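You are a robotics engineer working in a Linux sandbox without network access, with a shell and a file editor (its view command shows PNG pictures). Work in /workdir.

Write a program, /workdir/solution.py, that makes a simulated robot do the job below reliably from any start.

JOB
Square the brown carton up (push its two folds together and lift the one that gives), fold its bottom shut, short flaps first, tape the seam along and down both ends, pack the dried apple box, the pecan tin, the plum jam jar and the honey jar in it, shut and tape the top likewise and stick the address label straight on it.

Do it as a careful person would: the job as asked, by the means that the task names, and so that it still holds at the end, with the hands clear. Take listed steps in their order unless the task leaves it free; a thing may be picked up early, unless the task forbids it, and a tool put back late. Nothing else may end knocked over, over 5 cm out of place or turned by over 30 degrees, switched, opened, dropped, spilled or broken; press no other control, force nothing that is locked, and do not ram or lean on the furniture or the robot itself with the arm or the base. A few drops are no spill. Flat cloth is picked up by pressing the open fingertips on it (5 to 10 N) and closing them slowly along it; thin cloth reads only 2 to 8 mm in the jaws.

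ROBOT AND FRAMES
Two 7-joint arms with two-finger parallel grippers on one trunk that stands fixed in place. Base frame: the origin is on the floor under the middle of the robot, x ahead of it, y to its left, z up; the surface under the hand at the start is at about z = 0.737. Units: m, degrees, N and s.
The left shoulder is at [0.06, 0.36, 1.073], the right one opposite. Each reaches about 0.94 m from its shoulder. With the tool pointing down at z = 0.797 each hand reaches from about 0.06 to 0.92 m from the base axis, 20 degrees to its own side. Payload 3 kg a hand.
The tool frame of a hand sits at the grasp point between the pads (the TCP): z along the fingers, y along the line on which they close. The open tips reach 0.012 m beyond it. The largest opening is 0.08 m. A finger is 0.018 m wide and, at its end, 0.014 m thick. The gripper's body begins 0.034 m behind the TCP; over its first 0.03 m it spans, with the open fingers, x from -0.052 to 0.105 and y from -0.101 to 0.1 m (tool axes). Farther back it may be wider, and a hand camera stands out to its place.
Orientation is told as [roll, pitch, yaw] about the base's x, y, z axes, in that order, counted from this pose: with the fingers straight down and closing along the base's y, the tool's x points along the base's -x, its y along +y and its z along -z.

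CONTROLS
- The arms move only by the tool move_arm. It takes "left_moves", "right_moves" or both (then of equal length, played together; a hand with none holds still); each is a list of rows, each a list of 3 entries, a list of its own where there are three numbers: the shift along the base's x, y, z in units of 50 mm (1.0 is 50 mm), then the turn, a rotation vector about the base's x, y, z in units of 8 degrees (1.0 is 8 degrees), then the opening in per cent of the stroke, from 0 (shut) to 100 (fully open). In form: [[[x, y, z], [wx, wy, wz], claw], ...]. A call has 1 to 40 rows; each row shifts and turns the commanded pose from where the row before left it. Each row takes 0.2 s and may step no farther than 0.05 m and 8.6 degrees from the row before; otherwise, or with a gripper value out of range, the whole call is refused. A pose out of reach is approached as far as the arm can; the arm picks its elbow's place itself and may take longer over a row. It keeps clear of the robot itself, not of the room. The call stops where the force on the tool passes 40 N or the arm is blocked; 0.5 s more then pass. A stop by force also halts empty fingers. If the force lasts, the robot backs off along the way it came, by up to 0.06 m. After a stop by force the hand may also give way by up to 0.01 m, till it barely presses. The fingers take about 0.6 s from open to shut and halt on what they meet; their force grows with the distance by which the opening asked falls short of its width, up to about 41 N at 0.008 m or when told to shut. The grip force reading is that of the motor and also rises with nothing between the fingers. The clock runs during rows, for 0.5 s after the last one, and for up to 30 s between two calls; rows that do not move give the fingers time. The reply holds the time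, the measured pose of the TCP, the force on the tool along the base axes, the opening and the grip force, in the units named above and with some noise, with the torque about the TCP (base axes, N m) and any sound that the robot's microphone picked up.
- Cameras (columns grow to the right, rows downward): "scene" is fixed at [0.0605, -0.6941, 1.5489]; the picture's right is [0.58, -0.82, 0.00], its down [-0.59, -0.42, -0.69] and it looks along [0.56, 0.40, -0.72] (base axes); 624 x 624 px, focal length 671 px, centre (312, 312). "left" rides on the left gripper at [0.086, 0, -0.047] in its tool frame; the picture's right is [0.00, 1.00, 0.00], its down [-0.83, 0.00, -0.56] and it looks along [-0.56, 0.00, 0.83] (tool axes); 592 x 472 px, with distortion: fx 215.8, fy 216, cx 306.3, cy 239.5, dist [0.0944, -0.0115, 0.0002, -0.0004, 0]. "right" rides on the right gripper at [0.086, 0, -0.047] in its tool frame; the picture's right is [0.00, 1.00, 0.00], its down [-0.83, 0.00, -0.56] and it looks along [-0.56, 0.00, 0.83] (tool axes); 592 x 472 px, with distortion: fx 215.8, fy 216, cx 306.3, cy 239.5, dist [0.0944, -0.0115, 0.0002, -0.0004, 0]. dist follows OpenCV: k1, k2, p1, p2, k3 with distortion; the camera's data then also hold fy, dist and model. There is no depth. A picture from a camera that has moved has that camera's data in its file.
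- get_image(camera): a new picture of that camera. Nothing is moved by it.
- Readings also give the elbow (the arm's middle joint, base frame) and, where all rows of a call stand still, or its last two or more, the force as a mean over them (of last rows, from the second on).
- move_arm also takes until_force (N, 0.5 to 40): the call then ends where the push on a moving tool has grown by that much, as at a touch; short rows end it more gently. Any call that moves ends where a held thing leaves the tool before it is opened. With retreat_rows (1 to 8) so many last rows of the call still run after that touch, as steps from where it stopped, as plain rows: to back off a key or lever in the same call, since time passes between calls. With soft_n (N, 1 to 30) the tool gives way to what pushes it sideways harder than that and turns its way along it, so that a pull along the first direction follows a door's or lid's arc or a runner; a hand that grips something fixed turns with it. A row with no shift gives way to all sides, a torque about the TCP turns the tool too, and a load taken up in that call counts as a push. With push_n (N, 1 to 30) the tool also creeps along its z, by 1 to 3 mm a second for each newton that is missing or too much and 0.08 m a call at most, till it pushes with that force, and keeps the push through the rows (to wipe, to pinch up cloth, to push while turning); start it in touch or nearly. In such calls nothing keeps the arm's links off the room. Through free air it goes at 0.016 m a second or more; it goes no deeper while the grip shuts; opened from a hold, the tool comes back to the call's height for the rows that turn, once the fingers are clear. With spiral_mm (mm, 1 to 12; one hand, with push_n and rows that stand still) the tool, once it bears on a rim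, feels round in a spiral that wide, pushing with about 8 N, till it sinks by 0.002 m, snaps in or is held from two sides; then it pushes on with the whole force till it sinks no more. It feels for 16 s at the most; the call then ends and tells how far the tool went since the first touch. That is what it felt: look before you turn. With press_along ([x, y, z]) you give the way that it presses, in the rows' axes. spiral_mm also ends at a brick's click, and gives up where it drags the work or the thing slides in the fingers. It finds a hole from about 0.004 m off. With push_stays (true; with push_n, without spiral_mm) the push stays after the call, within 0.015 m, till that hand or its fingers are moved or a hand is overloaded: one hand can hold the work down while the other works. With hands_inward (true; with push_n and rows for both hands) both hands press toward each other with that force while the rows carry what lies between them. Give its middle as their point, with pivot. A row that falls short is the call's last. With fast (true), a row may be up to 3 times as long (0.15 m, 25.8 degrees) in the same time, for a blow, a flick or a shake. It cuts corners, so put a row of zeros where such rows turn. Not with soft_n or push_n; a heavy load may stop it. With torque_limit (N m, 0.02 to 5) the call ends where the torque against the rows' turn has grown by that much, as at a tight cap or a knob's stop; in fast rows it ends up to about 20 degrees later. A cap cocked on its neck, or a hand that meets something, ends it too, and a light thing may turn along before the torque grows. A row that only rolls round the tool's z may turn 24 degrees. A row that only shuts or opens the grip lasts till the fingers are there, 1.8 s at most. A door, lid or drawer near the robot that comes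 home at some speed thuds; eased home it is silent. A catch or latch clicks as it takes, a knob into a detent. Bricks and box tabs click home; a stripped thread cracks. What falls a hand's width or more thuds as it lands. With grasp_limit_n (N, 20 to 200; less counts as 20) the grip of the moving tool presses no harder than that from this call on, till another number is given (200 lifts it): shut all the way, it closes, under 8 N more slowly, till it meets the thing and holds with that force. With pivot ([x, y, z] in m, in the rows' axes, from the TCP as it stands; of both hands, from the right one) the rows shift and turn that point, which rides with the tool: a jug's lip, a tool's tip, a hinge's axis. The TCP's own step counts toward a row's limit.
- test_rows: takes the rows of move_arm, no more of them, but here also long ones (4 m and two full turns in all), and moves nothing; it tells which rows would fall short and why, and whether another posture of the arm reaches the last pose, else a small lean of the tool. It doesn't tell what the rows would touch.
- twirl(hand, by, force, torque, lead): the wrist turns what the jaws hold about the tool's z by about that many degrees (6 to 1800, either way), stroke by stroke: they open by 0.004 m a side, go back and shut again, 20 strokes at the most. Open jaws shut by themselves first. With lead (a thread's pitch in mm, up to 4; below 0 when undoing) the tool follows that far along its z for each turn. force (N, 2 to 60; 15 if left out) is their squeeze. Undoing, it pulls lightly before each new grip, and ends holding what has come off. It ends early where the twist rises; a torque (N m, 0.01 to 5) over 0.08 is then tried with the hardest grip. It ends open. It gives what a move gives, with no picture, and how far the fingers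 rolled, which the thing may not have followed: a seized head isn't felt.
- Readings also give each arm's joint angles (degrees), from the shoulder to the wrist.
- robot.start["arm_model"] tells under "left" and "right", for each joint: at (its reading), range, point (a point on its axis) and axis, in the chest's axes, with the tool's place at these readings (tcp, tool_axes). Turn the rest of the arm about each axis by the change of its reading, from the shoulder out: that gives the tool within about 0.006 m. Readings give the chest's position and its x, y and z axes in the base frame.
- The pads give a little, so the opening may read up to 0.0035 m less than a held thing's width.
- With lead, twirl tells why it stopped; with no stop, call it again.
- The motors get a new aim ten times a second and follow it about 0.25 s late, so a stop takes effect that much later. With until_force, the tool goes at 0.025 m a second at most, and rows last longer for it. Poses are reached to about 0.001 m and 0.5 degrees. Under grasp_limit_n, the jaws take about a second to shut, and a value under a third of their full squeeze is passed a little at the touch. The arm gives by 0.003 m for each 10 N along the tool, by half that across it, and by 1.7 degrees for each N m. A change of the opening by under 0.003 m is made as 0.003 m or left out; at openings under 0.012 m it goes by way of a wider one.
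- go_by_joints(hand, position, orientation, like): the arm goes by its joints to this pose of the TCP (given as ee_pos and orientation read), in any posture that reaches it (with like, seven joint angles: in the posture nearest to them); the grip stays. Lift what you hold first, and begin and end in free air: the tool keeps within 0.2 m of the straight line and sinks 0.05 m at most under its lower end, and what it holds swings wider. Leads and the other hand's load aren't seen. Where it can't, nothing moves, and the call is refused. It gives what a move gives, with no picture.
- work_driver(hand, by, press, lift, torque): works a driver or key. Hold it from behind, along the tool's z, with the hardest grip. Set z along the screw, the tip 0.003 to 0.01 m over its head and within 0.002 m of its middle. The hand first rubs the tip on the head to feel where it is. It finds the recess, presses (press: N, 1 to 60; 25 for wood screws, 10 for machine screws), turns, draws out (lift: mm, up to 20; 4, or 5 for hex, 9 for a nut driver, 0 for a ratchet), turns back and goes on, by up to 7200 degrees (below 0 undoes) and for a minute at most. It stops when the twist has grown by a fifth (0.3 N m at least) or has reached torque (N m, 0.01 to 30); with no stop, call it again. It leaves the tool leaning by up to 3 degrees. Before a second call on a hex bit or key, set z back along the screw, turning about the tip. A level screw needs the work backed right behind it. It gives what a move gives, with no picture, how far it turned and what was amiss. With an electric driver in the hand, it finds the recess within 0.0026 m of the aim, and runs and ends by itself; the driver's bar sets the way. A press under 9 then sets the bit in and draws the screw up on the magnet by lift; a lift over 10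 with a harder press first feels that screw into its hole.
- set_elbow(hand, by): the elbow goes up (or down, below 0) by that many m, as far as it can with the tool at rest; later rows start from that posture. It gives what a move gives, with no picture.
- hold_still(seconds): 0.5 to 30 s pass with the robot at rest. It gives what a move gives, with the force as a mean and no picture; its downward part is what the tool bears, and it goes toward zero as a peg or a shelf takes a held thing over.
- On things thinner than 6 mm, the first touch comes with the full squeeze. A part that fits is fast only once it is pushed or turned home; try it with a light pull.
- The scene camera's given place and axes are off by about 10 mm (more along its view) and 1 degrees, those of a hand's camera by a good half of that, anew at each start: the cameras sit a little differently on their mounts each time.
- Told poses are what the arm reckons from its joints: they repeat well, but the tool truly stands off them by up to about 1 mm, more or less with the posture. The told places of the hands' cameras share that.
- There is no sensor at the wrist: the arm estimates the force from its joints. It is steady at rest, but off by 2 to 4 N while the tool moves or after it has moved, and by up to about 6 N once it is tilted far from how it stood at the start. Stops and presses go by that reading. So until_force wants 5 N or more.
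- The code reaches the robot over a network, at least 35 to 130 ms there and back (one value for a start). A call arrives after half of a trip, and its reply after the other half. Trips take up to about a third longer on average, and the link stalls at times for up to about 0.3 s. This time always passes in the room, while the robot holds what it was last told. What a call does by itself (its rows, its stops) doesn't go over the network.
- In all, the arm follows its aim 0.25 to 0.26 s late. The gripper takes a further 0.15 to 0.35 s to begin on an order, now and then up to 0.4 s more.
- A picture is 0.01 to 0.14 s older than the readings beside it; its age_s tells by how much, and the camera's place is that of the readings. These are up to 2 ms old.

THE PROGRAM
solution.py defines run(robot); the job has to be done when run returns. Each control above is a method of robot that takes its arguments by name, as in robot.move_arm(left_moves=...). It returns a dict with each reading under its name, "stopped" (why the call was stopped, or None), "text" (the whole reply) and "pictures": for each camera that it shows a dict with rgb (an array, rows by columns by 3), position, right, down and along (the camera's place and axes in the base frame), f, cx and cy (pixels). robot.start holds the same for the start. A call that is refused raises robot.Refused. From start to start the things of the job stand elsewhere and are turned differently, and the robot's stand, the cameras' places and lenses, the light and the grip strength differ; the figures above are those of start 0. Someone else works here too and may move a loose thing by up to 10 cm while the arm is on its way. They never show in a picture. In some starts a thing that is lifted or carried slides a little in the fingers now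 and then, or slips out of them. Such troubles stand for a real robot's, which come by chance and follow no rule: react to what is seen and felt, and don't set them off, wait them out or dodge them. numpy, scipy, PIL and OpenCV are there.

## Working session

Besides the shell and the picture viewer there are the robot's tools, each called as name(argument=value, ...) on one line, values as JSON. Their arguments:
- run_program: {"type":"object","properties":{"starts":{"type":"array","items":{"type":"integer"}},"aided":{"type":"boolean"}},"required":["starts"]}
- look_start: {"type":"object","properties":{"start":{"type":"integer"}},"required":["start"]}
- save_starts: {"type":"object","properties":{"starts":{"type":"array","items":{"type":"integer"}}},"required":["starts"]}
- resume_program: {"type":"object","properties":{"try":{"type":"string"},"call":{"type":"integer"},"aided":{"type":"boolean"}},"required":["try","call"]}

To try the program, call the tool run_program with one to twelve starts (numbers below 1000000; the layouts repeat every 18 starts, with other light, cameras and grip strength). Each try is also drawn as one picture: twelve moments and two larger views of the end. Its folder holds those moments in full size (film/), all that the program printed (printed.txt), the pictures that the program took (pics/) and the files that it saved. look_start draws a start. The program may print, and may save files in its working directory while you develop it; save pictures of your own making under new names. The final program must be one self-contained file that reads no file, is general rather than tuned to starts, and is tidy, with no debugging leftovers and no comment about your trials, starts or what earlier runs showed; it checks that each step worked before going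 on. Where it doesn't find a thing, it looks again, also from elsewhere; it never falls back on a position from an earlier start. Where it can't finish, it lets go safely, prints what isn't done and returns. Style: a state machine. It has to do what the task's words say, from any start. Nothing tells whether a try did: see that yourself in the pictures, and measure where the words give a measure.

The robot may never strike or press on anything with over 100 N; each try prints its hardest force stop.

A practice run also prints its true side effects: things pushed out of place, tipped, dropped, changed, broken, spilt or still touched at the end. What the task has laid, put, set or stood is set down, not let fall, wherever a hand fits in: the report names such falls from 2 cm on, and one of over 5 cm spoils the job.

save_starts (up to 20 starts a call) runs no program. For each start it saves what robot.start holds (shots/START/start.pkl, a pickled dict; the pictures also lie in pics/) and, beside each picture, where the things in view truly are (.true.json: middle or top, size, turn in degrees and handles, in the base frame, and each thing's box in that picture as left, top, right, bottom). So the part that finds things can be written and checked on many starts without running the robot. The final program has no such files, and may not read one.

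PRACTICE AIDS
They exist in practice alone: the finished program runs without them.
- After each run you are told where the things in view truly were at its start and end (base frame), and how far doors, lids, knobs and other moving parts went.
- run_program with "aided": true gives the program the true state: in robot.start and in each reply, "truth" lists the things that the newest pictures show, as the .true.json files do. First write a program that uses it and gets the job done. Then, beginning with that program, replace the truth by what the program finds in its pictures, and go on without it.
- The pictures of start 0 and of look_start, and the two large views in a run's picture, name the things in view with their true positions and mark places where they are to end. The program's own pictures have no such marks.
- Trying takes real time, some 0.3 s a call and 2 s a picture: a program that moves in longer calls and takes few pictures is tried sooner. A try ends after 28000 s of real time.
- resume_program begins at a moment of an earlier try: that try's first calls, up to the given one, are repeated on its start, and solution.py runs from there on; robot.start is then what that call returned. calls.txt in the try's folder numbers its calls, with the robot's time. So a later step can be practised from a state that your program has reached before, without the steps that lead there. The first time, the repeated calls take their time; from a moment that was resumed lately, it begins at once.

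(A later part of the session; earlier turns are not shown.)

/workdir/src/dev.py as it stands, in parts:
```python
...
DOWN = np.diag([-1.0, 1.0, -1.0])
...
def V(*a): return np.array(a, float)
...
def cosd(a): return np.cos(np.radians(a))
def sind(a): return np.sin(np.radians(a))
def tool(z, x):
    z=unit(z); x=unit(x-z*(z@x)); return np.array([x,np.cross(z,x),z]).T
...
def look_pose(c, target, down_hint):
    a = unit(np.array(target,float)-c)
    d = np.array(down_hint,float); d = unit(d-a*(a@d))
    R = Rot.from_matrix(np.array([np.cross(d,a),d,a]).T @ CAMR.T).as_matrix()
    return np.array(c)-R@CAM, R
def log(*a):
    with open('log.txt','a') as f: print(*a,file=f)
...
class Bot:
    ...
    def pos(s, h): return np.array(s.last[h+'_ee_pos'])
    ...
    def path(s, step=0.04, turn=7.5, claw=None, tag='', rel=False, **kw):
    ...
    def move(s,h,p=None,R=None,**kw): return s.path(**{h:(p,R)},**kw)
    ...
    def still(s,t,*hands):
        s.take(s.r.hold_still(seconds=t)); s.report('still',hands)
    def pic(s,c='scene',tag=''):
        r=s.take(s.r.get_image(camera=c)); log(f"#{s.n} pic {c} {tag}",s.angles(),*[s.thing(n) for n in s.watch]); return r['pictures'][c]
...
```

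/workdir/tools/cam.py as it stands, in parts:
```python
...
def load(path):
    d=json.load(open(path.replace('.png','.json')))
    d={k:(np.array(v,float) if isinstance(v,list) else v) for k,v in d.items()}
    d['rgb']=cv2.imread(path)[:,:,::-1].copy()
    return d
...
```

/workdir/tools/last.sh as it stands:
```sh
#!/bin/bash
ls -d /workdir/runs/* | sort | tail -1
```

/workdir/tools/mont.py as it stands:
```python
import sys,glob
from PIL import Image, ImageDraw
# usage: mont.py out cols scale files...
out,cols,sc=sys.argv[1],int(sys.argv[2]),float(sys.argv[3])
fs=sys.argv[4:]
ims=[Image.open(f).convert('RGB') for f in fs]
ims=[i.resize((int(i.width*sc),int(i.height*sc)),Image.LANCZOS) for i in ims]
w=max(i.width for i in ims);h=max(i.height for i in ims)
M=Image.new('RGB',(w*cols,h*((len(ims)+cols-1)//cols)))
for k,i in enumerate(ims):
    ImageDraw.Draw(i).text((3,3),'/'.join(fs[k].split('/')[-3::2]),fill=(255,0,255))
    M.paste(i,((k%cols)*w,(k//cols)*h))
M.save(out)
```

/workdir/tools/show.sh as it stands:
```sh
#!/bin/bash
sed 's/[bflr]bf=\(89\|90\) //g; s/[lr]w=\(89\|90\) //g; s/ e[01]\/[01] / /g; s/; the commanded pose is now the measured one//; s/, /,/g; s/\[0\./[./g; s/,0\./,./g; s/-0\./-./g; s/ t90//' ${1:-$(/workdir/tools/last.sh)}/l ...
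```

View /workdir/view/m.png

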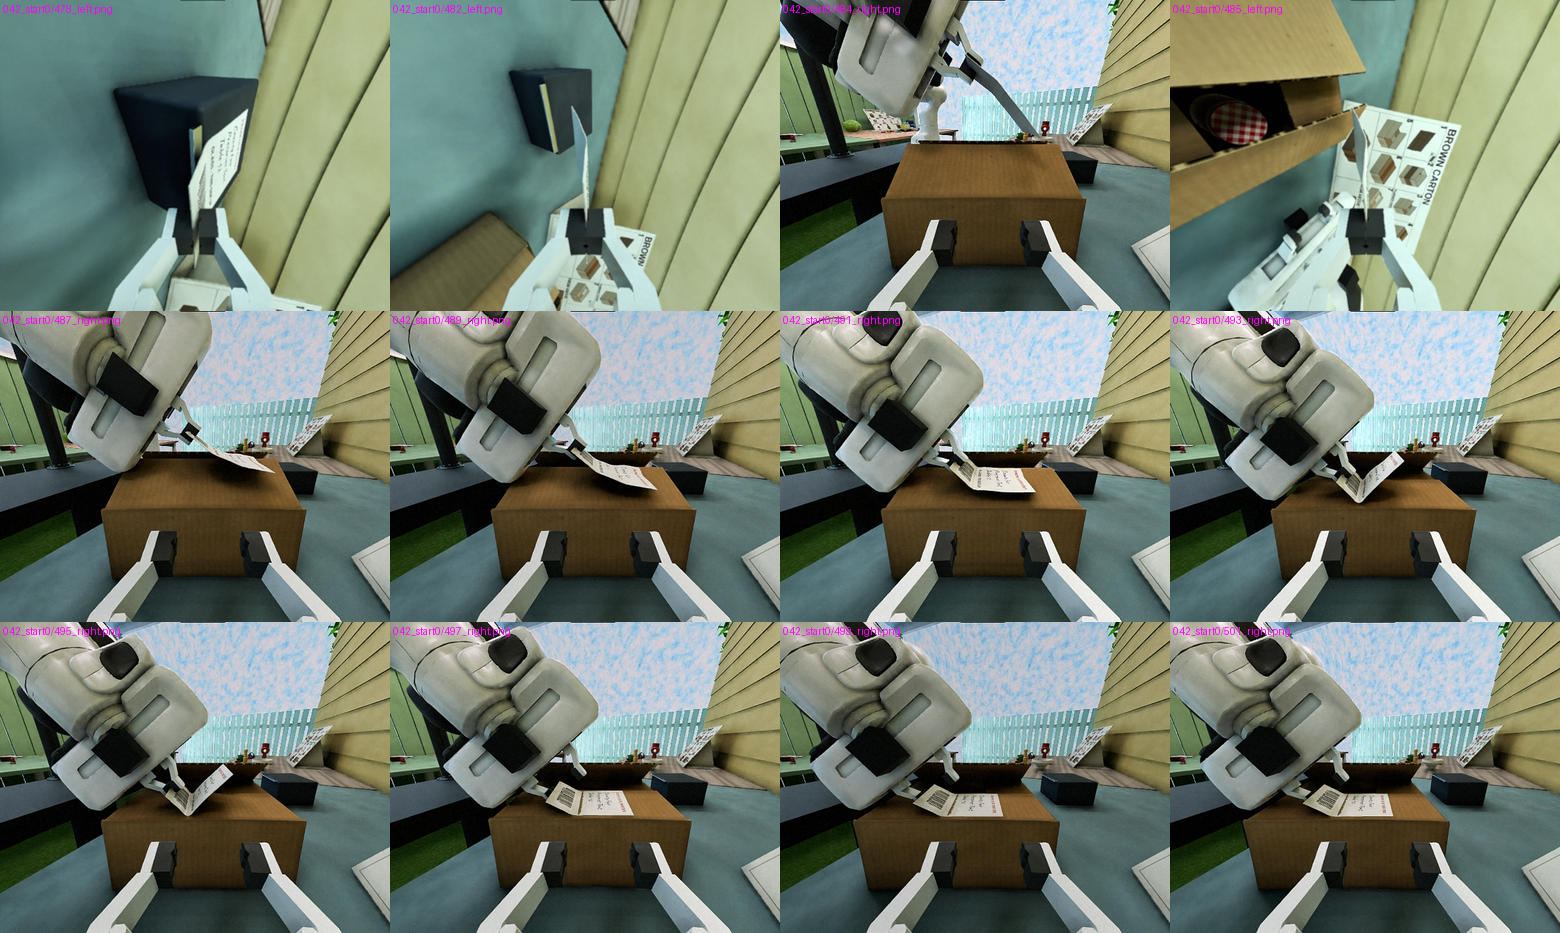

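```bash
cd /workdir && ls runs/042_start0/film runs/042_start0/pics | head -60 | tr '\n' ' '; sed -n '360,372p' runs/042_start0/calls.txt; echo; sed -n '360,372p' runs/041_start0/calls.txt; python3 - <<'E'
import re
def L(r): return {int(l.split()[0]):float(l.split()[1]) for l in open(f'/workdir/runs/{r}_start0/calls.txt') if l[0].isdigit()}
for a,b in (('041','042'),('037','038')):
    A,B=L(a),L(b); print(a,[(k,round(B[k]-B[k-1]-A[k]+A[k-1],1)) for k in A if k in B and k-1 in B and k-1 in A and abs(B[k]-B[k-1]-A[k]+A[k-1])>0.5])
E
```

```text
runs/042_start0/film: 00_764s.png 01_764s.png 02_807s.png 03_807s.png 04_851s.png 05_851s.png 06_851s.png 07_851s.png 08_851s.png 09_851s.png 10_884s.png 11_884s.png  runs/042_start0/pics: 471_scene.json 471_scene.png 472_scene.json 472_scene.png 475_left.json 475_left.png 478_left.json 478_left.png 482_left.json 482_left.png 484_right.json 484_right.png 485_left.json 485_left.png 487_right.json 487_right.png 489_right.json 489_right.png 491_right.json 491_right.png 493_right.json 493_right.png 495_right.json 495_right.png 497_right.json 497_right.png 499_right.json 499_right.png 501_right.json 501_right.png 360 769.6 s get_image
361 769.6 s get_image
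362 772.6 s move_arm
363 774.4 s move_arm
364 774.5 s get_image
365 775.7 s move_arm
366 777.4 s move_arm
367 777.4 s get_image
368 781.9 s move_arm
369 782.0 s get_image
370 784.9 s move_arm
371 787.2 s move_arm
372 789.4 s move_arm

360 769.6 s get_image
361 769.6 s get_image
362 772.6 s move_arm
363 774.4 s move_arm
364 774.5 s get_image
365 775.7 s move_arm
366 778.6 s move_arm
367 778.7 s get_image
368 783.2 s move_arm
369 783.2 s get_image
370 786.8 s move_arm
371 789.1 s move_arm
372 791.2 s move_arm
041 [(366, -1.2), (370, -0.7), (375, 1.1), (382, -0.8), (389, 0.7), (393, -0.8), (397, -0.8), (400, -0.8)]
037 [(389, 0.8)]
```

```bash
cd /workdir
cat > exp/e28.py <<'E'
def run(robot):
    b=Bot(robot); z0=0.737; b.watch=['address label']; b.verbose=True; b.angles=lambda:''
    b.thing=lambda n:(lambda t:f"{t['centre']} y{t['yaw']:.0f} t{t['tilt']} z{t['foot_top_z']}" if t else '')(b.fresh.get(n))
    b.path(left=[(b.pos('left')+Z*0.08,None),(V(0.55,0.05,1.03),DOWN)]); b.pic('left')
    b.pic(); t=b.T['brown carton']; f=-V(cosd(t['yaw']),sind(t['yaw']),0); u=np.cross(f,Z); C=V(*t['centre']); C[2]=z0+0.178; log(C)
    t=b.T['address label']; c=V(*t['centre']); a=V(-sind(t['yaw']),cosd(t['yaw']),0); n=np.cross(Z,a)
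    R=tool(a*sind(57)-Z*cosd(57),n); g=c-a*0.054+Z*0.010
    b.path(left=[(g-a*0.04+Z*0.1,R),(g-a*0.03,R)],right=look_pose(C-f*0.27+u*0.1+Z*0.07,C+Z*0.02,-Z),claw=50); b.move('left',g,R,step=0.01); b.pic('left')
    b.move('left',g+Z*0.006+a*0.003,R,claw=0,step=0.001,grasp_limit_n=20); b.still(0.5,'left'); b.pic('left')
    b.path(left=[(g-a*0.0+Z*0.03,R),(g-a*0.03+Z*0.06,R)],step=0.01)
    b.move('left',g-a*0.08+Z*0.22,R,step=0.02)
    def at(x,h,l): return (C+f*0.03+u*x+Z*h,tool(u*sind(l)-Z*cosd(l),f))
    b.path(left=at(-0.03,0.12,55),step=0.03)
    b.path(left=[at(0.045-np.sqrt(0.109**2-h*h),h,l) for h,l in ((0.09,53),(0.07,50),(0.05,46),(0.035,44))],step=0.01); b.pic('right')
    b.path(left=at(-0.062,0.024,42),step=0.004); b.pic('right')
    p,R=b.aim['left']; up=R[:,1]*np.sign(R[2,1])
    b.move('left',p+up*0.006,R,claw=15,step=0.002,grasp_limit_n=200); b.pic('right')
    b.move('left',p+up*0.02,R,claw=50,step=0.005); b.pic('right')
    b.move('left',b.pos('left')-u*0.015,step=0.004); b.pic('right')
    b.move('left',b.pos('left')-u*0.02,step=0.004); b.pic('right')
    b.move('left',b.pos('left')-u*0.02+Z*0.05,step=0.01); b.pic('right')
    R=tool(u*sind(10)-Z*cosd(10),-u)
    b.move('left',C+f*0.03+Z*0.08,R,claw=0); b.pic('left')
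    b.move('left',C+f*0.03+Z*0.016,R,step=0.015); b.path(left=[(None,None)]*6,push_n=8,press_along=[0,0,-1]); b.pic('right')
    b.move('left',b.pos('left')+u*0.03,step=0.005,push_n=6,press_along=[0,0,-1]); b.move('left',b.pos('left')+Z*0.05); b.pic('right'); log(b.T['brown carton'],b.T['address label'])
E
cat src/dev.py exp/e28.py > solution.py
```

```text
(no output)
```

resume_program(try="014_start0", call=38, aided=true)

```text
start 0: the program ran to its end; ended at 117 s after 34 calls; force stops 0; side effects: none; picture: runs/043_start0/film.png
truly, at the start (base frame, m): brown carton middle [0.626, -0.223, 0.739], turned -100.0 degrees; dried apple box middle [0.572, 0.027, 0.754], turned -103.0 degrees; brown carton inside top [0.582, -0.215, 0.826], turned -100.0 degrees; pecan tin middle [0.679, 0.162, 0.752], turned -87.0 degrees; plum jam jar middle [0.661, 0.063, 0.766], turned 106.0 degrees; honey jar middle [0.492, 0.071, 0.766], turned 81.0 degrees; address label middle [0.788, 0.063, 0.812], turned -72.0 degrees; brown carton back wall middle [0.596, -0.39, 0.749], turned to 178.0 degrees (shut 90.0, open 0.0); brown carton back bottom flap middle [0.503, -0.374, 0.749], turned to 0.0 degrees (shut 90.0, open 0.0); brown carton right wall middle [0.59, -0.425, 0.742], turned to 2.0 degrees (shut 90.0, open 0.0); brown carton right bottom flap middle [0.501, -0.409, 0.742], turned to -0.0 degrees (shut 90.0, open 0.0); brown carton back top flap middle [0.688, -0.407, 0.749], turned to 0.0 degrees (shut 90.0, open 0.0); brown carton front bottom flap middle [0.533, -0.207, 0.739], turned to 0.0 degrees (shut 90.0, open 0.0); brown carton left wall middle [0.632, -0.189, 0.746], turned to 2.0 degrees (shut 90.0, open 0.0); brown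 carton right top flap middle [0.678, -0.441, 0.742], turned to -0.0 degrees (shut 90.0, open 0.0); brown carton left bottom flap middle [0.543, -0.173, 0.746], turned to 0.0 degrees (shut 90.0, open 0.0)
truly, at the end (base frame, m): dried apple box middle [0.572, 0.028, 0.754], turned -104.0 degrees; pecan tin middle [0.679, 0.162, 0.752], turned -87.0 degrees; plum jam jar middle [0.663, 0.067, 0.766], turned 111.0 degrees; honey jar middle [0.492, 0.071, 0.766], turned 81.0 degrees; address label middle [0.593, -0.278, 0.915], turned -102.0 degrees; brown carton back wall middle [0.598, -0.316, 0.912], turned to 92.6 degrees (shut 90.0, open 0.0); brown carton back bottom flap middle [0.507, -0.295, 0.911], turned to 1.5 degrees (shut 90.0, open 0.0); brown carton right top flap middle [0.66, -0.451, 0.826], turned to 0.0 degrees (shut 90.0, open 0.0); brown carton back top flap middle [0.69, -0.337, 0.912], turned to 0.0 degrees (shut 90.0, open 0.0); brown carton right wall middle [0.572, -0.431, 0.826], turned to 87.4 degrees (shut 90.0, open 0.0); brown carton left wall middle [0.626, -0.193, 0.826], turned to 87.4 degrees (shut 90.0, open 0.0); red tape gun middle [0.584, -0.607, 0.766], turned -16.0 degrees; brown carton left bottom flap middle [0.538, -0.175, 0.826], turned to 1.2 degrees (shut 90.0, open 0.0); brown carton left top flap middle [0.713, -0.214, 0.826], turned to 1.2 degrees (shut 90.0, open 0.0); brown carton right bottom flap middle [0.485, -0.411, 0.826], turned to -0.0 degrees (shut 90.0, open 0.0); brown carton front bottom flap middle [0.508, -0.288, 0.74], turned to 1.1 degrees (shut 90.0, open 0.0)
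truly, parts that move: brown carton back wall turns from 90 (shut) to 0 (open) degrees: 178 at the start, 45 to 178 on the way, 92.6 at the end; brown carton back bottom flap turns from 90 (shut) to 0 (open) degrees: 0 at the start, -1.2 to 1.5 on the way, 1.5 at the end; brown carton right wall turns from 90 (shut) to 0 (open) degrees: 2 at the start, 2 to 133.6 on the way, 87.4 at the end; brown carton right bottom flap turns from 90 (shut) to 0 (open) degrees: -0 at the start, -0 to -0 on the way, -0 at the end; brown carton back top flap turns from 90 (shut) to 0 (open) degrees: 0 at the start, 0 to 0 on the way, 0 at the end; brown carton front bottom flap turns from 90 (shut) to 0 (open) degrees: 0 at the start, 0 to 1.1 on the way, 1.1 at the end; brown carton left wall turns from 90 (shut) to 0 (open) degrees: 2 at the start, 2 to 135 on the way, 87.4 at the end; brown carton right top flap turns from 90 (shut) to 0 (open) degrees: -0 at the start, -0 to -0 on the way, 0 at the end
```

```bash
cd /workdir; tools/show.sh; P=$(tools/last.sh)/pics; python3 tools/mont.py view/m.png 4 0.66 $(ls $P/*.png | tail -12)
```

```text
#1  L 550,51,1031 o0,-0,0 F-.4,-.8,.2 w40.0   [.788,.063,.812] y-72 t0 z[.812,.813]
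#2 pic left   [.788,.063,.812] y-72 t0 z[.812,.813]
#3 pic scene   [.788,.063,.812] y-72 t0 z[.812,.813]
[ 0.602 -.311  0.915]
#4  L 708,37,822 o57,0,-72 F1.2,-2.2,2.1 w40.0 | R 633,-518,926 o179,66,98 F2.6,.8,-2.8 w40.0   [.788,.063,.812] y-72 t0 z[.812,.813]
#5  L 736,46,822 o57,-0,-72 F1.9,-3.1,2.2 w40.0   [.788,.063,.812] y-72 t0 z[.812,.813]
#6 pic left   [.788,.063,.812] y-72 t0 z[.812,.813]
#7  L 740,47,832 o58,-0,-72 F0.9,-1.6,9.3 w0.3 e4/1   [.79,.064,.823] y-72 t0 z[.812,.833]
#8 still L 740,47,832 o58,-0,-72 F1.2,-1.7,9.0 w0.3   [.79,.064,.823] y-72 t0 z[.812,.833]
#9 pic left   [.79,.064,.823] y-72 t0 z[.812,.833]
#10  L 707,36,879 o57,0,-72 F0.8,-2.9,1.1 w0.6 e4/0   [.749,.051,.846] y-72 t38 z[.812,.88]
#11  L 661,22,1042 o57,-0,-72 F0.5,-3.1,.3 w0.3   [.699,.036,1.004] y-71 t45 z[.966,1.042]
#12  L 579,-275,1036 o55,0,-102 F1.2,-3.6,.7 w0.3   [.617,-.283,.997] y-102 t47 z[.957,1.037]
#13  L 551,-269,950 o44,0,-102 F1.8,-3.3,2.5 w0.3   [.599,-.279,.933] y-102 t10 z[.915,.95]
#14 pic right   [.599,-.279,.933] y-102 t10 z[.915,.951]
#15  L 548,-269,942 o42,0,-102 F2.5,-3.5,6.3 w0.3 e3/0   [.596,-.279,.929] y-102 t2 z[.914,.943]
#16 pic right   [.596,-.279,.929] y-102 t2 z[.914,.943]
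#17  L 551,-270,940 o42,-0,-102 F-.2,-1.3,.4 w12.3 e3/0   [.598,-.28,.926] y-102 t0 z[.914,.937]
#18 pic right   [.598,-.28,.926] y-102 t0 z[.914,.937]
#19  L 562,-272,951 o42,0,-102 F0.2,-2.3,1.2 w40.3   [.597,-.279,.927] y-102 t0 z[.914,.94]
#20 pic right   [.597,-.279,.927] y-102 t0 z[.914,.94]
#21  L 548,-268,952 o42,0,-102 F1.5,-3.7,1.5 w40.3   [.594,-.278,.922] y-102 t0 z[.914,.93]
#22 pic right   [.594,-.278,.922] y-102 t0 z[.914,.93]
#23  L 529,-264,951 o42,0,-102 F1.3,-2.2,.4 w40.3   [.593,-.278,.915] y-102 t0 z[.914,.915]
#24 pic right   [.593,-.278,.915] y-102 t0 z[.914,.915]
#25  L 507,-261,1001 o42,0,-102 F1.2,-3.1,.7 w40.3 e2/0   [.593,-.278,.915] y-102 t0 z[.914,.915]
#26 pic right   [.593,-.278,.915] y-102 t0 z[.914,.915]
#27  L 591,-277,995 o6,-13,-26 F0.3,-.3,1.2 w0.0 e17/14 left hand out of reach,approached as far as the arm can: row 12 (row 12: the arm is stretched; short by 0.01 m and 7.0 degrees)  [.593,-.278,.915] y-102 t0 z[.914,.
#28 pic left   [.593,-.278,.915] y-102 t0 z[.914,.915]
#29  L 593,-276,982 o5,-12,-23 F0.8,-1.9,.8 w0.0 e53/12 left hand out of reach,approached as far as the arm can: row 2 (row 2: the arm is stretched; short by 0.014 m and 3.0 degrees)  [.593,-.278,.915] y-102 t0 z[.914,.9
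#30  L 593,-276,964 o5,-12,-23 F0.4,-.3,1.2 w0.0 e18/0   [.593,-.278,.915] y-102 t0 z[.914,.915]
#31 pic right   [.593,-.278,.915] y-102 t0 z[.914,.915]
#32  L 598,-276,961 o5,-12,-23 F-.9,-1.6,.6 w0.0 e26/0 left hand out of reach,approached as far as the arm can: row 2 (row 2: the arm is stretched; short by 0.004 m and 0.0 degrees)  [.593,-.278,.915] y-102 t0 z[.914,.91
#33  L 598,-274,978 o5,-12,-23 F0.0,-1.7,1.4 w0.0 e33/0 left hand out of reach,approached as far as the arm can: row 1 (row 1: the arm is stretched; short by 0.009 m and 0.0 degrees)  [.593,-.278,.915] y-102 t0 z[.914,.9
#34 pic right   [.593,-.278,.915] y-102 t0 z[.914,.915]
{'name': 'brown carton','centre': [.602,-.311,.739],'size': [.24,.101,.004],'yaw': -102.0,'tilt': 0,'foot_top_z': [.737,.741]} {'name': 'address label','centre': [.593,-.278,.915],'size': [.076,.114,.0],'yaw': -102.0,'ti
```

View /workdir/view/m.png

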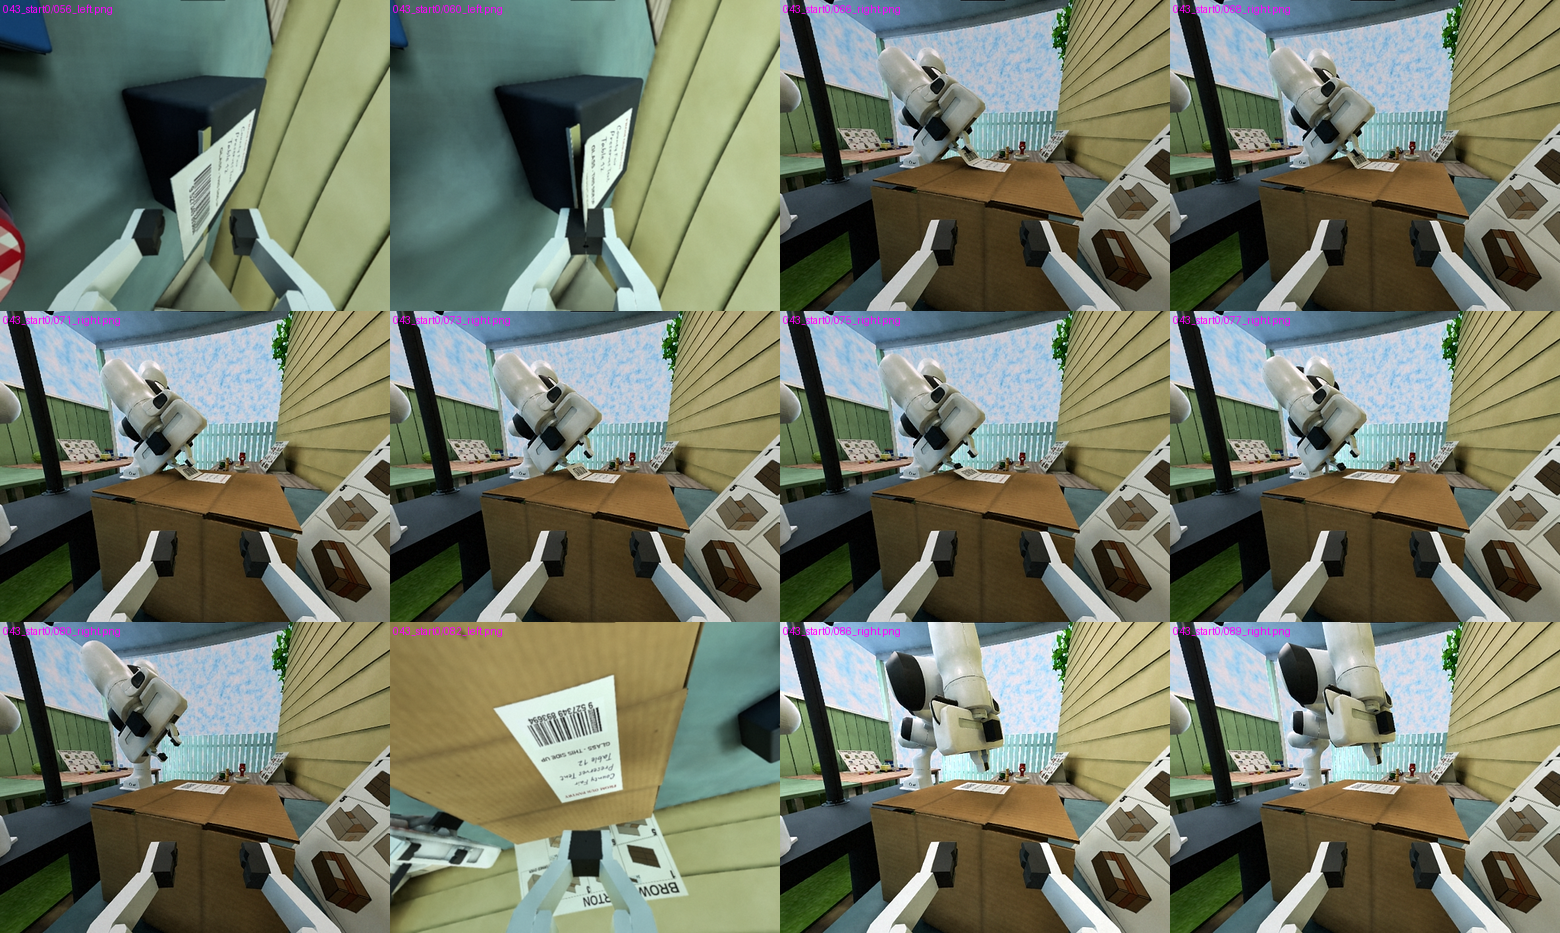

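```bash
cd /workdir
python3 - <<'E'
import pickle,numpy as np
np.set_printoptions(precision=4,suppress=True,linewidth=200)
s=pickle.load(open('/workdir/shots/0/start.pkl','rb'))
print([k for k in s])
print(s['arm_model'])
print({k:(v if k!='rgb' else v.shape) for k,v in s['pictures']['left'].items()})
for i in range(0,18,2):
    s=pickle.load(open(f'/workdir/shots/{i}/start.pkl','rb'))
    p=s['pictures']; print(i,np.array(p['scene']['position']),np.array(p['scene']['along']),round(p['scene']['f']),p['scene']['rgb'].shape,'dist' in p['scene'],round(p['left']['f']),p['left']['rgb'].shape,p['left']['dist'][:2],s['chest position'])
E
```

```text
['stopped', 'text', 't', 'left_ee_pos', 'left_orientation', 'left_force', 'left_moment', 'left_grip_width', 'left_gripper_force', 'left_joint angles', 'left_elbow', 'right_ee_pos', 'right_orientation', 'right_force', 'right_moment', 'right_grip_width', 'right_gripper_force', 'right_joint angles', 'right_elbow', 'chest position', 'chest axes', 'pictures', 'arm_model']
{'left': {'at': [7.6, -4.47, 7.43, 126.54, 0.73, 57.8, 14.69], 'range': [[-164.0, 164.0], [-99.0, 99.0], [-164.0, 164.0], [6.0, 174.0], [-164.0, 164.0], [-33.0, 179.0], [-209.0, 119.0]], 'point': [[0.06, 0.36, 0.0], [0.06, 0.36, 0.0], [0.0356, 0.3633, 0.315], [0.115, 0.3419, 0.3214], [0.4719, 0.2476, 0.1872], [0.4719, 0.2476, 0.1872], [0.5572, 0.2253, 0.0804]], 'axis': [[0.0, 0.0, -1.0], [0.1322, 0.9912, 0.0], [0.0773, -0.0103, -0.997], [0.2589, 0.9658, 0.0101], [-0.8196, 0.2142, 0.5314], [0.2524, 0.9676, -0.0007], [-0.0014, 0.0011, 1.0]], 'slides': [False, False, False, False, False, False, False], 'tcp': [0.5573, 0.2252, -0.0196], 'tool_axes': [[-1.0, -0.0012, -0.0014], [-0.0012, 1.0, -0.0011], [0.0014, -0.0011, -1.0]]}, 'right': {'at': [0.95, -3.82, 2.22, 128.83, 0.2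, 55.07, 3.03], 'range': [[-164.0, 164.0], [-99.0, 99.0], [-164.0, 164.0], [6.0, 174.0], [-164.0, 164.0], [-33.0, 179.0], [-209.0, 119.0]], 'point': [[0.06, -0.36, 0.0], [0.06, -0.36, 0.0], [0.039, -0.3604, 0.3153], [0.1212, -0.3558, 0.3208], [0.4824, -0.3361, 0.168], [0.4824, -0.3361, 0.168], [0.5702, -0.3314, 0.0609]], 'axis': [[0.0, 0.0, 1.0], [-0.0167, 0.9999, 0.0], [-0.0666, -0.0011, 0.9978], [-0.0554, 0.9985, -0.0026], [0.8178, 0.0439, -0.5738], [-0.0533, 0.9986, 0.0003], [-0.0015, 0.0002, -1.0]], 'slides': [False, False, False, False, False, False, False], 'tcp': [0.57, -0.3314, -0.0391], 'tool_axes': [[-1.0, -0.0005, 0.0015], [-0.0005, 1.0, 0.0002], [-0.0015, 0.0002, -1.0]]}}
{'position': array([0.4717, 0.2247, 1.0997]), 'right': array([-0.001,  1.   , -0.003]), 'down': array([0.8265, 0.0025, 0.563 ]), 'along': array([ 0.563 , -0.0019, -0.8265]), 'f': 215.8, 'cx': 306.3, 'cy': 239.5, 'fy': 216.0, 'dist': array([ 0.0944, -0.0115,  0.0002, -0.0004,  0.    ]), 'model': 'radial', 'age_s': 0.045, 'rgb': (472, 592, 3)}
0 [ 0.0605 -0.6941  1.5489] [ 0.5647  0.4006 -0.7216] 671 (624, 624, 3) False 216 (472, 592, 3) [ 0.0944 -0.0115] [0.0002, -0.0, 1.073]
2 [0.3761 0.5118 1.6534] [ 0.1544 -0.5285 -0.8348] 690 (624, 624, 3) False 216 (472, 592, 3) [ 0.0944 -0.0115] [0.0, -0.0001, 1.0732]
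4 [ 0.3031 -0.8681  1.6997] [ 0.3262  0.658  -0.6787] 857 (624, 624, 3) False 216 (472, 592, 3) [ 0.0944 -0.0115] [-0.0001, -0.0, 1.0731]
6 [ 0.1891 -0.7876  1.3726] [ 0.3428  0.7124 -0.6123] 529 (624, 624, 3) False 216 (472, 592, 3) [ 0.0944 -0.0115] [-0.0001, 0.0, 1.0731]
8 [ 0.2075 -0.9653  1.7167] [ 0.3081  0.6388 -0.705 ] 857 (624, 624, 3) False 216 (472, 592, 3) [ 0.0944 -0.0115] [0.0, 0.0001, 1.0729]
10 [0.0319 0.5876 1.4256] [ 0.491  -0.6038 -0.628 ] 733 (624, 624, 3) False 216 (472, 592, 3) [ 0.0944 -0.0115] [0.0001, 0.0, 1.0731]
12 [ 0.1254 -1.2194  1.9533] [ 0.2903  0.6643 -0.6888] 857 (624, 624, 3) False 216 (472, 592, 3) [ 0.0944 -0.0115] [0.0, -0.0001, 1.073]
14 [0.356  0.4449 1.4731] [ 0.1934 -0.6654 -0.721 ] 691 (624, 624, 3) False 216 (472, 592, 3) [ 0.0944 -0.0115] [0.0001, 0.0001, 1.073]
16 [ 0.2875 -1.5243  1.8431] [ 0.1979  0.7736 -0.602 ] 857 (624, 624, 3) False 216 (472, 592, 3) [ 0.0944 -0.0115] [0.0, 0.0002, 1.073]
```

```bash
cd /workdir && cat > exp/e30.py <<'E'
def run(robot):
    b=Bot(robot); out=[]; b.watch=[]
    def view(target,dist,yaw,tilt):
        a=V(cosd(yaw),sind(yaw),0); d=a*sind(tilt)-Z*cosd(tilt)
        return look_pose(np.array(target)-d*dist,target,a)
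    def pic(h,tag):
        p=b.pic(h); out.append(dict(tag=tag,hand=h,pic=p,pos=b.pos(h),R=b.R(h),w=b.last[h+'_grip_width']))
    z=0.74
    b.path(left=view(V(0.62,0.08,z),0.48,0,18),right=view(V(0.62,-0.42,z),0.48,0,18),claw=100); pic('left','over'); pic('right','over')
    t=b.T['brown carton']; u=V(cosd(t['yaw']),sind(t['yaw']),0); c=V(*t['centre'])+u*0.085; z0=t['foot_top_z'][0]
    m=V(min(c[0],0.62),c[1],z)
    b.move('left',V(0.45,0.3,1.1),DOWN)
    for yaw,tilt in ((75,25),(0,38),(-75,25)):
        b.move('right',*view(m,0.42 if yaw else 0.46,yaw,tilt)); pic('right','cal')
    t=b.T.get('red tape gun')
    if t:
        g=V(*t['centre']); b.move('right',*view(g,0.4,t['yaw'],15)); b.move('right',*view(g,0.27,t['yaw'],15)); pic('right','gun')
        b.move('right',V(*b.pos('right')[:2],1.1))
    b.move('right',V(0.4,-0.65,1.1),DOWN)
    for yaw,tilt,dy in ((-100,30,0.05),(-50,40,0.03),(10,25,0.15)):
        b.move('left',*view(m+Y*dy,0.46,yaw,tilt)); pic('left','cal')
    for n in ('dried apple box','pecan tin','plum jam jar','honey jar','address label'):
        g=V(*b.T[n]['centre']); yaw=np.degrees(np.arctan2(g[1]-0.36,g[0]-0.06))
        b.move('left',*view(g,0.24,yaw,22)); pic('left',n)
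    b.pic('scene')
    pickle.dump(dict(shots=out,T=b.T,z0=z0),open('survey.pkl','wb'))
E
cat src/dev.py exp/e30.py > solution.py
```

```text
(no output)
```

run_program(starts=[0,1,2,3,4,5,6,7,8,9,10,11], aided=true)

```text
start 0: the program ran to its end; ended at 41 s after 32 calls; force stops 0; side effects: none; picture: runs/044_start0/film.png
truly, at the start (base frame, m): brown carton middle [0.626, -0.223, 0.739], turned -100.0 degrees; dried apple box middle [0.572, 0.027, 0.754], turned -103.0 degrees; brown carton inside top [0.582, -0.215, 0.826], turned -100.0 degrees; pecan tin middle [0.679, 0.162, 0.752], turned -87.0 degrees; plum jam jar middle [0.661, 0.063, 0.766], turned 106.0 degrees; honey jar middle [0.492, 0.071, 0.766], turned 81.0 degrees; address label middle [0.788, 0.063, 0.812], turned -72.0 degrees; brown carton back wall middle [0.596, -0.39, 0.749], turned to 178.0 degrees (shut 90.0, open 0.0); brown carton back bottom flap middle [0.503, -0.374, 0.749], turned to 0.0 degrees (shut 90.0, open 0.0); brown carton right wall middle [0.59, -0.425, 0.742], turned to 2.0 degrees (shut 90.0, open 0.0); brown carton right bottom flap middle [0.501, -0.409, 0.742], turned to -0.0 degrees (shut 90.0, open 0.0); brown carton back top flap middle [0.688, -0.407, 0.749], turned to 0.0 degrees (shut 90.0, open 0.0); brown carton front bottom flap middle [0.533, -0.207, 0.739], turned to 0.0 degrees (shut 90.0, open 0.0); brown carton left wall middle [0.632, -0.189, 0.746], turned to 2.0 degrees (shut 90.0, open 0.0); brown carton right top flap middle [0.678, -0.441, 0.742], turned to -0.0 degrees (shut 90.0, open 0.0); brown carton left bottom flap middle [0.543, -0.173, 0.746], turned to 0.0 degrees (shut 90.0, open 0.0)
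truly, at the end (base frame, m): brown carton middle [0.626, -0.223, 0.739], turned -100.0 degrees; dried apple box middle [0.572, 0.027, 0.754], turned -103.0 degrees; brown carton inside top [0.582, -0.215, 0.826], turned -100.0 degrees; pecan tin middle [0.679, 0.162, 0.752], turned -87.0 degrees; plum jam jar middle [0.661, 0.063, 0.766], turned 106.0 degrees; honey jar middle [0.492, 0.071, 0.766], turned 81.0 degrees; address label middle [0.788, 0.063, 0.812], turned -72.0 degrees; label feeder middle [0.812, 0.071, 0.775], turned -72.0 degrees; brown carton left top flap middle [0.72, -0.205, 0.746], turned to 0.0 degrees (shut 90.0, open 0.0); brown carton left wall middle [0.632, -0.189, 0.746], turned to 2.0 degrees (shut 90.0, open 0.0); brown carton front top flap middle [0.718, -0.24, 0.739], turned to 0.0 degrees (shut 90.0, open 0.0); brown carton left bottom flap middle [0.543, -0.173, 0.746], turned to 0.0 degrees (shut 90.0, open 0.0); red tape gun middle [0.584, -0.607, 0.766], turned -16.0 degrees; brown carton front bottom flap middle [0.533, -0.207, 0.739], turned to 0.0 degrees (shut 90.0, open 0.0); brown carton right bottom flap middle [0.501, -0.409, 0.742], turned to -0.0 degrees (shut 90.0, open 0.0)
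truly, parts that move: brown carton back wall turns from 90 (shut) to 0 (open) degrees: 178 at the start, 178 to 178 on the way, 178 at the end; brown carton back bottom flap turns from 90 (shut) to 0 (open) degrees: 0 at the start, 0 to 0 on the way, 0 at the end; brown carton right wall turns from 90 (shut) to 0 (open) degrees: 2 at the start, 2 to 2 on the way, 2 at the end; brown carton right bottom flap turns from 90 (shut) to 0 (open) degrees: -0 at the start, -0 to -0 on the way, -0 at the end; brown carton back top flap turns from 90 (shut) to 0 (open) degrees: 0 at the start, 0 to 0 on the way, 0 at the end; brown carton front bottom flap turns from 90 (shut) to 0 (open) degrees: 0 at the start, 0 to 0 on the way, 0 at the end; brown carton left wall turns from 90 (shut) to 0 (open) degrees: 2 at the start, 2 to 2 on the way, 2 at the end; brown carton right top flap turns from 90 (shut) to 0 (open) degrees: -0 at the start, -0 to -0 on the way, -0 at the end

start 1: the program ran to its end; ended at 41 s after 32 calls; force stops 0; side effects: none; picture: runs/044_start1/film.png
truly, at the start (base frame, m): brown carton middle [0.588, -0.268, 0.746], turned -81.0 degrees; dried apple box middle [0.553, 0.027, 0.761], turned -87.0 degrees; brown carton inside top [0.543, -0.275, 0.833], turned -81.0 degrees; pecan tin middle [0.668, 0.029, 0.759], turned -162.0 degrees; plum jam jar middle [0.579, -0.081, 0.773], turned 87.0 degrees; honey jar middle [0.465, -0.135, 0.773], turned -51.0 degrees; address label middle [0.849, -0.068, 0.82], turned -77.0 degrees; brown carton left bottom flap middle [0.493, -0.247, 0.753], turned to 0.0 degrees (shut 90.0, open 0.0); brown carton front bottom flap middle [0.495, -0.283, 0.746], turned to 0.0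 degrees (shut 90.0, open 0.0); brown carton left wall middle [0.582, -0.234, 0.753], turned to 2.0 degrees (shut 90.0, open 0.0); brown carton back bottom flap middle [0.521, -0.451, 0.756], turned to 0.0 degrees (shut 90.0, open 0.0); brown carton back wall middle [0.613, -0.436, 0.756], turned to 178.0 degrees (shut 90.0, open 0.0); brown carton left top flap middle [0.671, -0.22, 0.753], turned to 0.0 degrees (shut 90.0, open 0.0); brown carton front top flap middle [0.68, -0.254, 0.746], turned to 0.0 degrees (shut 90.0, open 0.0); brown carton back top flap middle [0.706, -0.422, 0.756], turned to 0.0 degrees (shut 90.0, open 0.0); label feeder middle [0.874, -0.062, 0.782], turned -77.0 degrees
truly, at the end (base frame, m): brown carton middle [0.588, -0.268, 0.746], turned -81.0 degrees; dried apple box middle [0.553, 0.027, 0.761], turned -87.0 degrees; brown carton inside top [0.543, -0.275, 0.833], turned -81.0 degrees; pecan tin middle [0.668, 0.029, 0.759], turned -162.0 degrees; plum jam jar middle [0.579, -0.081, 0.773], turned 87.0 degrees; honey jar middle [0.465, -0.135, 0.773], turned -51.0 degrees; address label middle [0.849, -0.068, 0.82], turned -77.0 degrees; brown carton left top flap middle [0.671, -0.22, 0.753], turned to 0.0 degrees (shut 90.0, open 0.0); brown carton left wall middle [0.582, -0.234, 0.753], turned to 2.0 degrees (shut 90.0, open 0.0); brown carton front top flap middle [0.68, -0.254, 0.746], turned to 0.0 degrees (shut 90.0, open 0.0); label feeder middle [0.874, -0.062, 0.782], turned -77.0 degrees; brown carton left bottom flap middle [0.493, -0.247, 0.753], turned to 0.0 degrees (shut 90.0, open 0.0); brown carton front bottom flap middle [0.495, -0.283, 0.746], turned to 0.0 degrees (shut 90.0, open 0.0); brown carton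 back top flap middle [0.706, -0.422, 0.756], turned to 0.0 degrees (shut 90.0, open 0.0); brown carton back wall middle [0.613, -0.436, 0.756], turned to 178.0 degrees (shut 90.0, open 0.0); brown carton back bottom flap middle [0.521, -0.451, 0.756], turned to 0.0 degrees (shut 90.0, open 0.0)
truly, parts that move: brown carton left bottom flap turns from 90 (shut) to 0 (open) degrees: 0 at the start, 0 to 0 on the way, 0 at the end; brown carton front bottom flap turns from 90 (shut) to 0 (open) degrees: 0 at the start, 0 to 0 on the way, 0 at the end; brown carton left wall turns from 90 (shut) to 0 (open) degrees: 2 at the start, 2 to 2 on the way, 2 at the end; brown carton back bottom flap turns from 90 (shut) to 0 (open) degrees: 0 at the start, 0 to 0 on the way, 0 at the end; brown carton back wall turns from 90 (shut) to 0 (open) degrees: 178 at the start, 178 to 178 on the way, 178 at the end; brown carton left top flap turns from 90 (shut) to 0 (open) degrees: 0 at the start, 0 to 0 on the way, 0 at the end; brown carton front top flap turns from 90 (shut) to 0 (open) degrees: 0 at the start, 0 to 0 on the way, 0 at the end; brown carton back top flap turns from 90 (shut) to 0 (open) degrees: 0 at the start, 0 to 0 on the way, 0 at the end

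start 2: the program ran to its end; ended at 44 s after 32 calls; force stops 0; side effects: none; picture: runs/044_start2/film.png
truly, at the start (base frame, m): brown carton middle [0.654, -0.03, 0.743], turned -98.0 degrees; dried apple box middle [0.476, 0.25, 0.758], turned -70.0 degrees; brown carton inside top [0.61, -0.024, 0.83], turned -98.0 degrees; pecan tin middle [0.639, 0.345, 0.756], turned -26.0 degrees; plum jam jar middle [0.6, 0.172, 0.77], turned 115.0 degrees; honey jar middle [0.462, 0.143, 0.77], turned -80.0 degrees; address label middle [0.701, 0.204, 0.816], turned -95.0 degrees; brown carton back wall middle [0.631, -0.198, 0.753], turned to 178.0 degrees (shut 90.0, open 0.0); brown carton back top flap middle [0.724, -0.211, 0.753], turned to 0.0 degrees (shut 90.0, open 0.0); brown carton front top flap middle [0.747, -0.043, 0.743], turned to 0.0 degrees (shut 90.0, open 0.0); brown carton back bottom flap middle [0.538, -0.185, 0.753], turned to 0.0 degrees (shut 90.0, open 0.0); brown carton left wall middle [0.659, 0.005, 0.75], turned to 2.0 degrees (shut 90.0, open 0.0); leaflet middle [0.925, -0.123, 0.874], turned -102.0 degrees; brown carton left top flap middle [0.748, -0.008, 0.75], turned to 0.0 degrees (shut 90.0, open 0.0); brown carton front bottom flap middle [0.561, -0.017, 0.743], turned to 0.0 degrees (shut 90.0, open 0.0); brown carton left bottom flap middle [0.57, 0.017, 0.75], turned to 0.0 degrees (shut 90.0, open 0.0)
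truly, at the end (base frame, m): brown carton middle [0.654, -0.03, 0.743], turned -98.0 degrees; dried apple box middle [0.476, 0.25, 0.758], turned -70.0 degrees; brown carton inside top [0.61, -0.024, 0.83], turned -98.0 degrees; pecan tin middle [0.639, 0.345, 0.756], turned -26.0 degrees; plum jam jar middle [0.6, 0.172, 0.77], turned 115.0 degrees; honey jar middle [0.462, 0.143, 0.77], turned -80.0 degrees; address label middle [0.701, 0.204, 0.816], turned -95.0 degrees; label feeder middle [0.727, 0.201, 0.779], turned -95.0 degrees; brown carton left wall middle [0.659, 0.005, 0.75], turned to 2.0 degrees (shut 90.0, open 0.0); brown carton left bottom flap middle [0.57, 0.017, 0.75], turned to 0.0 degrees (shut 90.0, open 0.0); brown carton left top flap middle [0.748, -0.008, 0.75], turned to 0.0 degrees (shut 90.0, open 0.0); brown carton front bottom flap middle [0.561, -0.017, 0.743], turned to 0.0 degrees (shut 90.0, open 0.0); brown carton front top flap middle [0.747, -0.043, 0.743], turned to 0.0 degrees (shut 90.0, open 0.0); leaflet middle [0.925, -0.123, 0.874], turned -102.0 degrees
truly, parts that move: brown carton back wall turns from 90 (shut) to 0 (open) degrees: 178 at the start, 178 to 178 on the way, 178 at the end; brown carton back top flap turns from 90 (shut) to 0 (open) degrees: 0 at the start, 0 to 0 on the way, 0 at the end; brown carton front top flap turns from 90 (shut) to 0 (open) degrees: 0 at the start, 0 to 0 on the way, 0 at the end; brown carton back bottom flap turns from 90 (shut) to 0 (open) degrees: 0 at the start, 0 to 0 on the way, 0 at the end; brown carton left wall turns from 90 (shut) to 0 (open) degrees: 2 at the start, 2 to 2 on the way, 2 at the end; brown carton left top flap turns from 90 (shut) to 0 (open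) degrees: 0 at the start, 0 to 0 on the way, 0 at the end; brown carton front bottom flap turns from 90 (shut) to 0 (open) degrees: 0 at the start, 0 to 0 on the way, 0 at the end; brown carton left bottom flap turns from 90 (shut) to 0 (open) degrees: 0 at the start, 0 to 0 on the way, 0 at the end

start 3: the program ran to its end; ended at 46 s after 32 calls; force stops 0; side effects: none; picture: runs/044_start3/film.png
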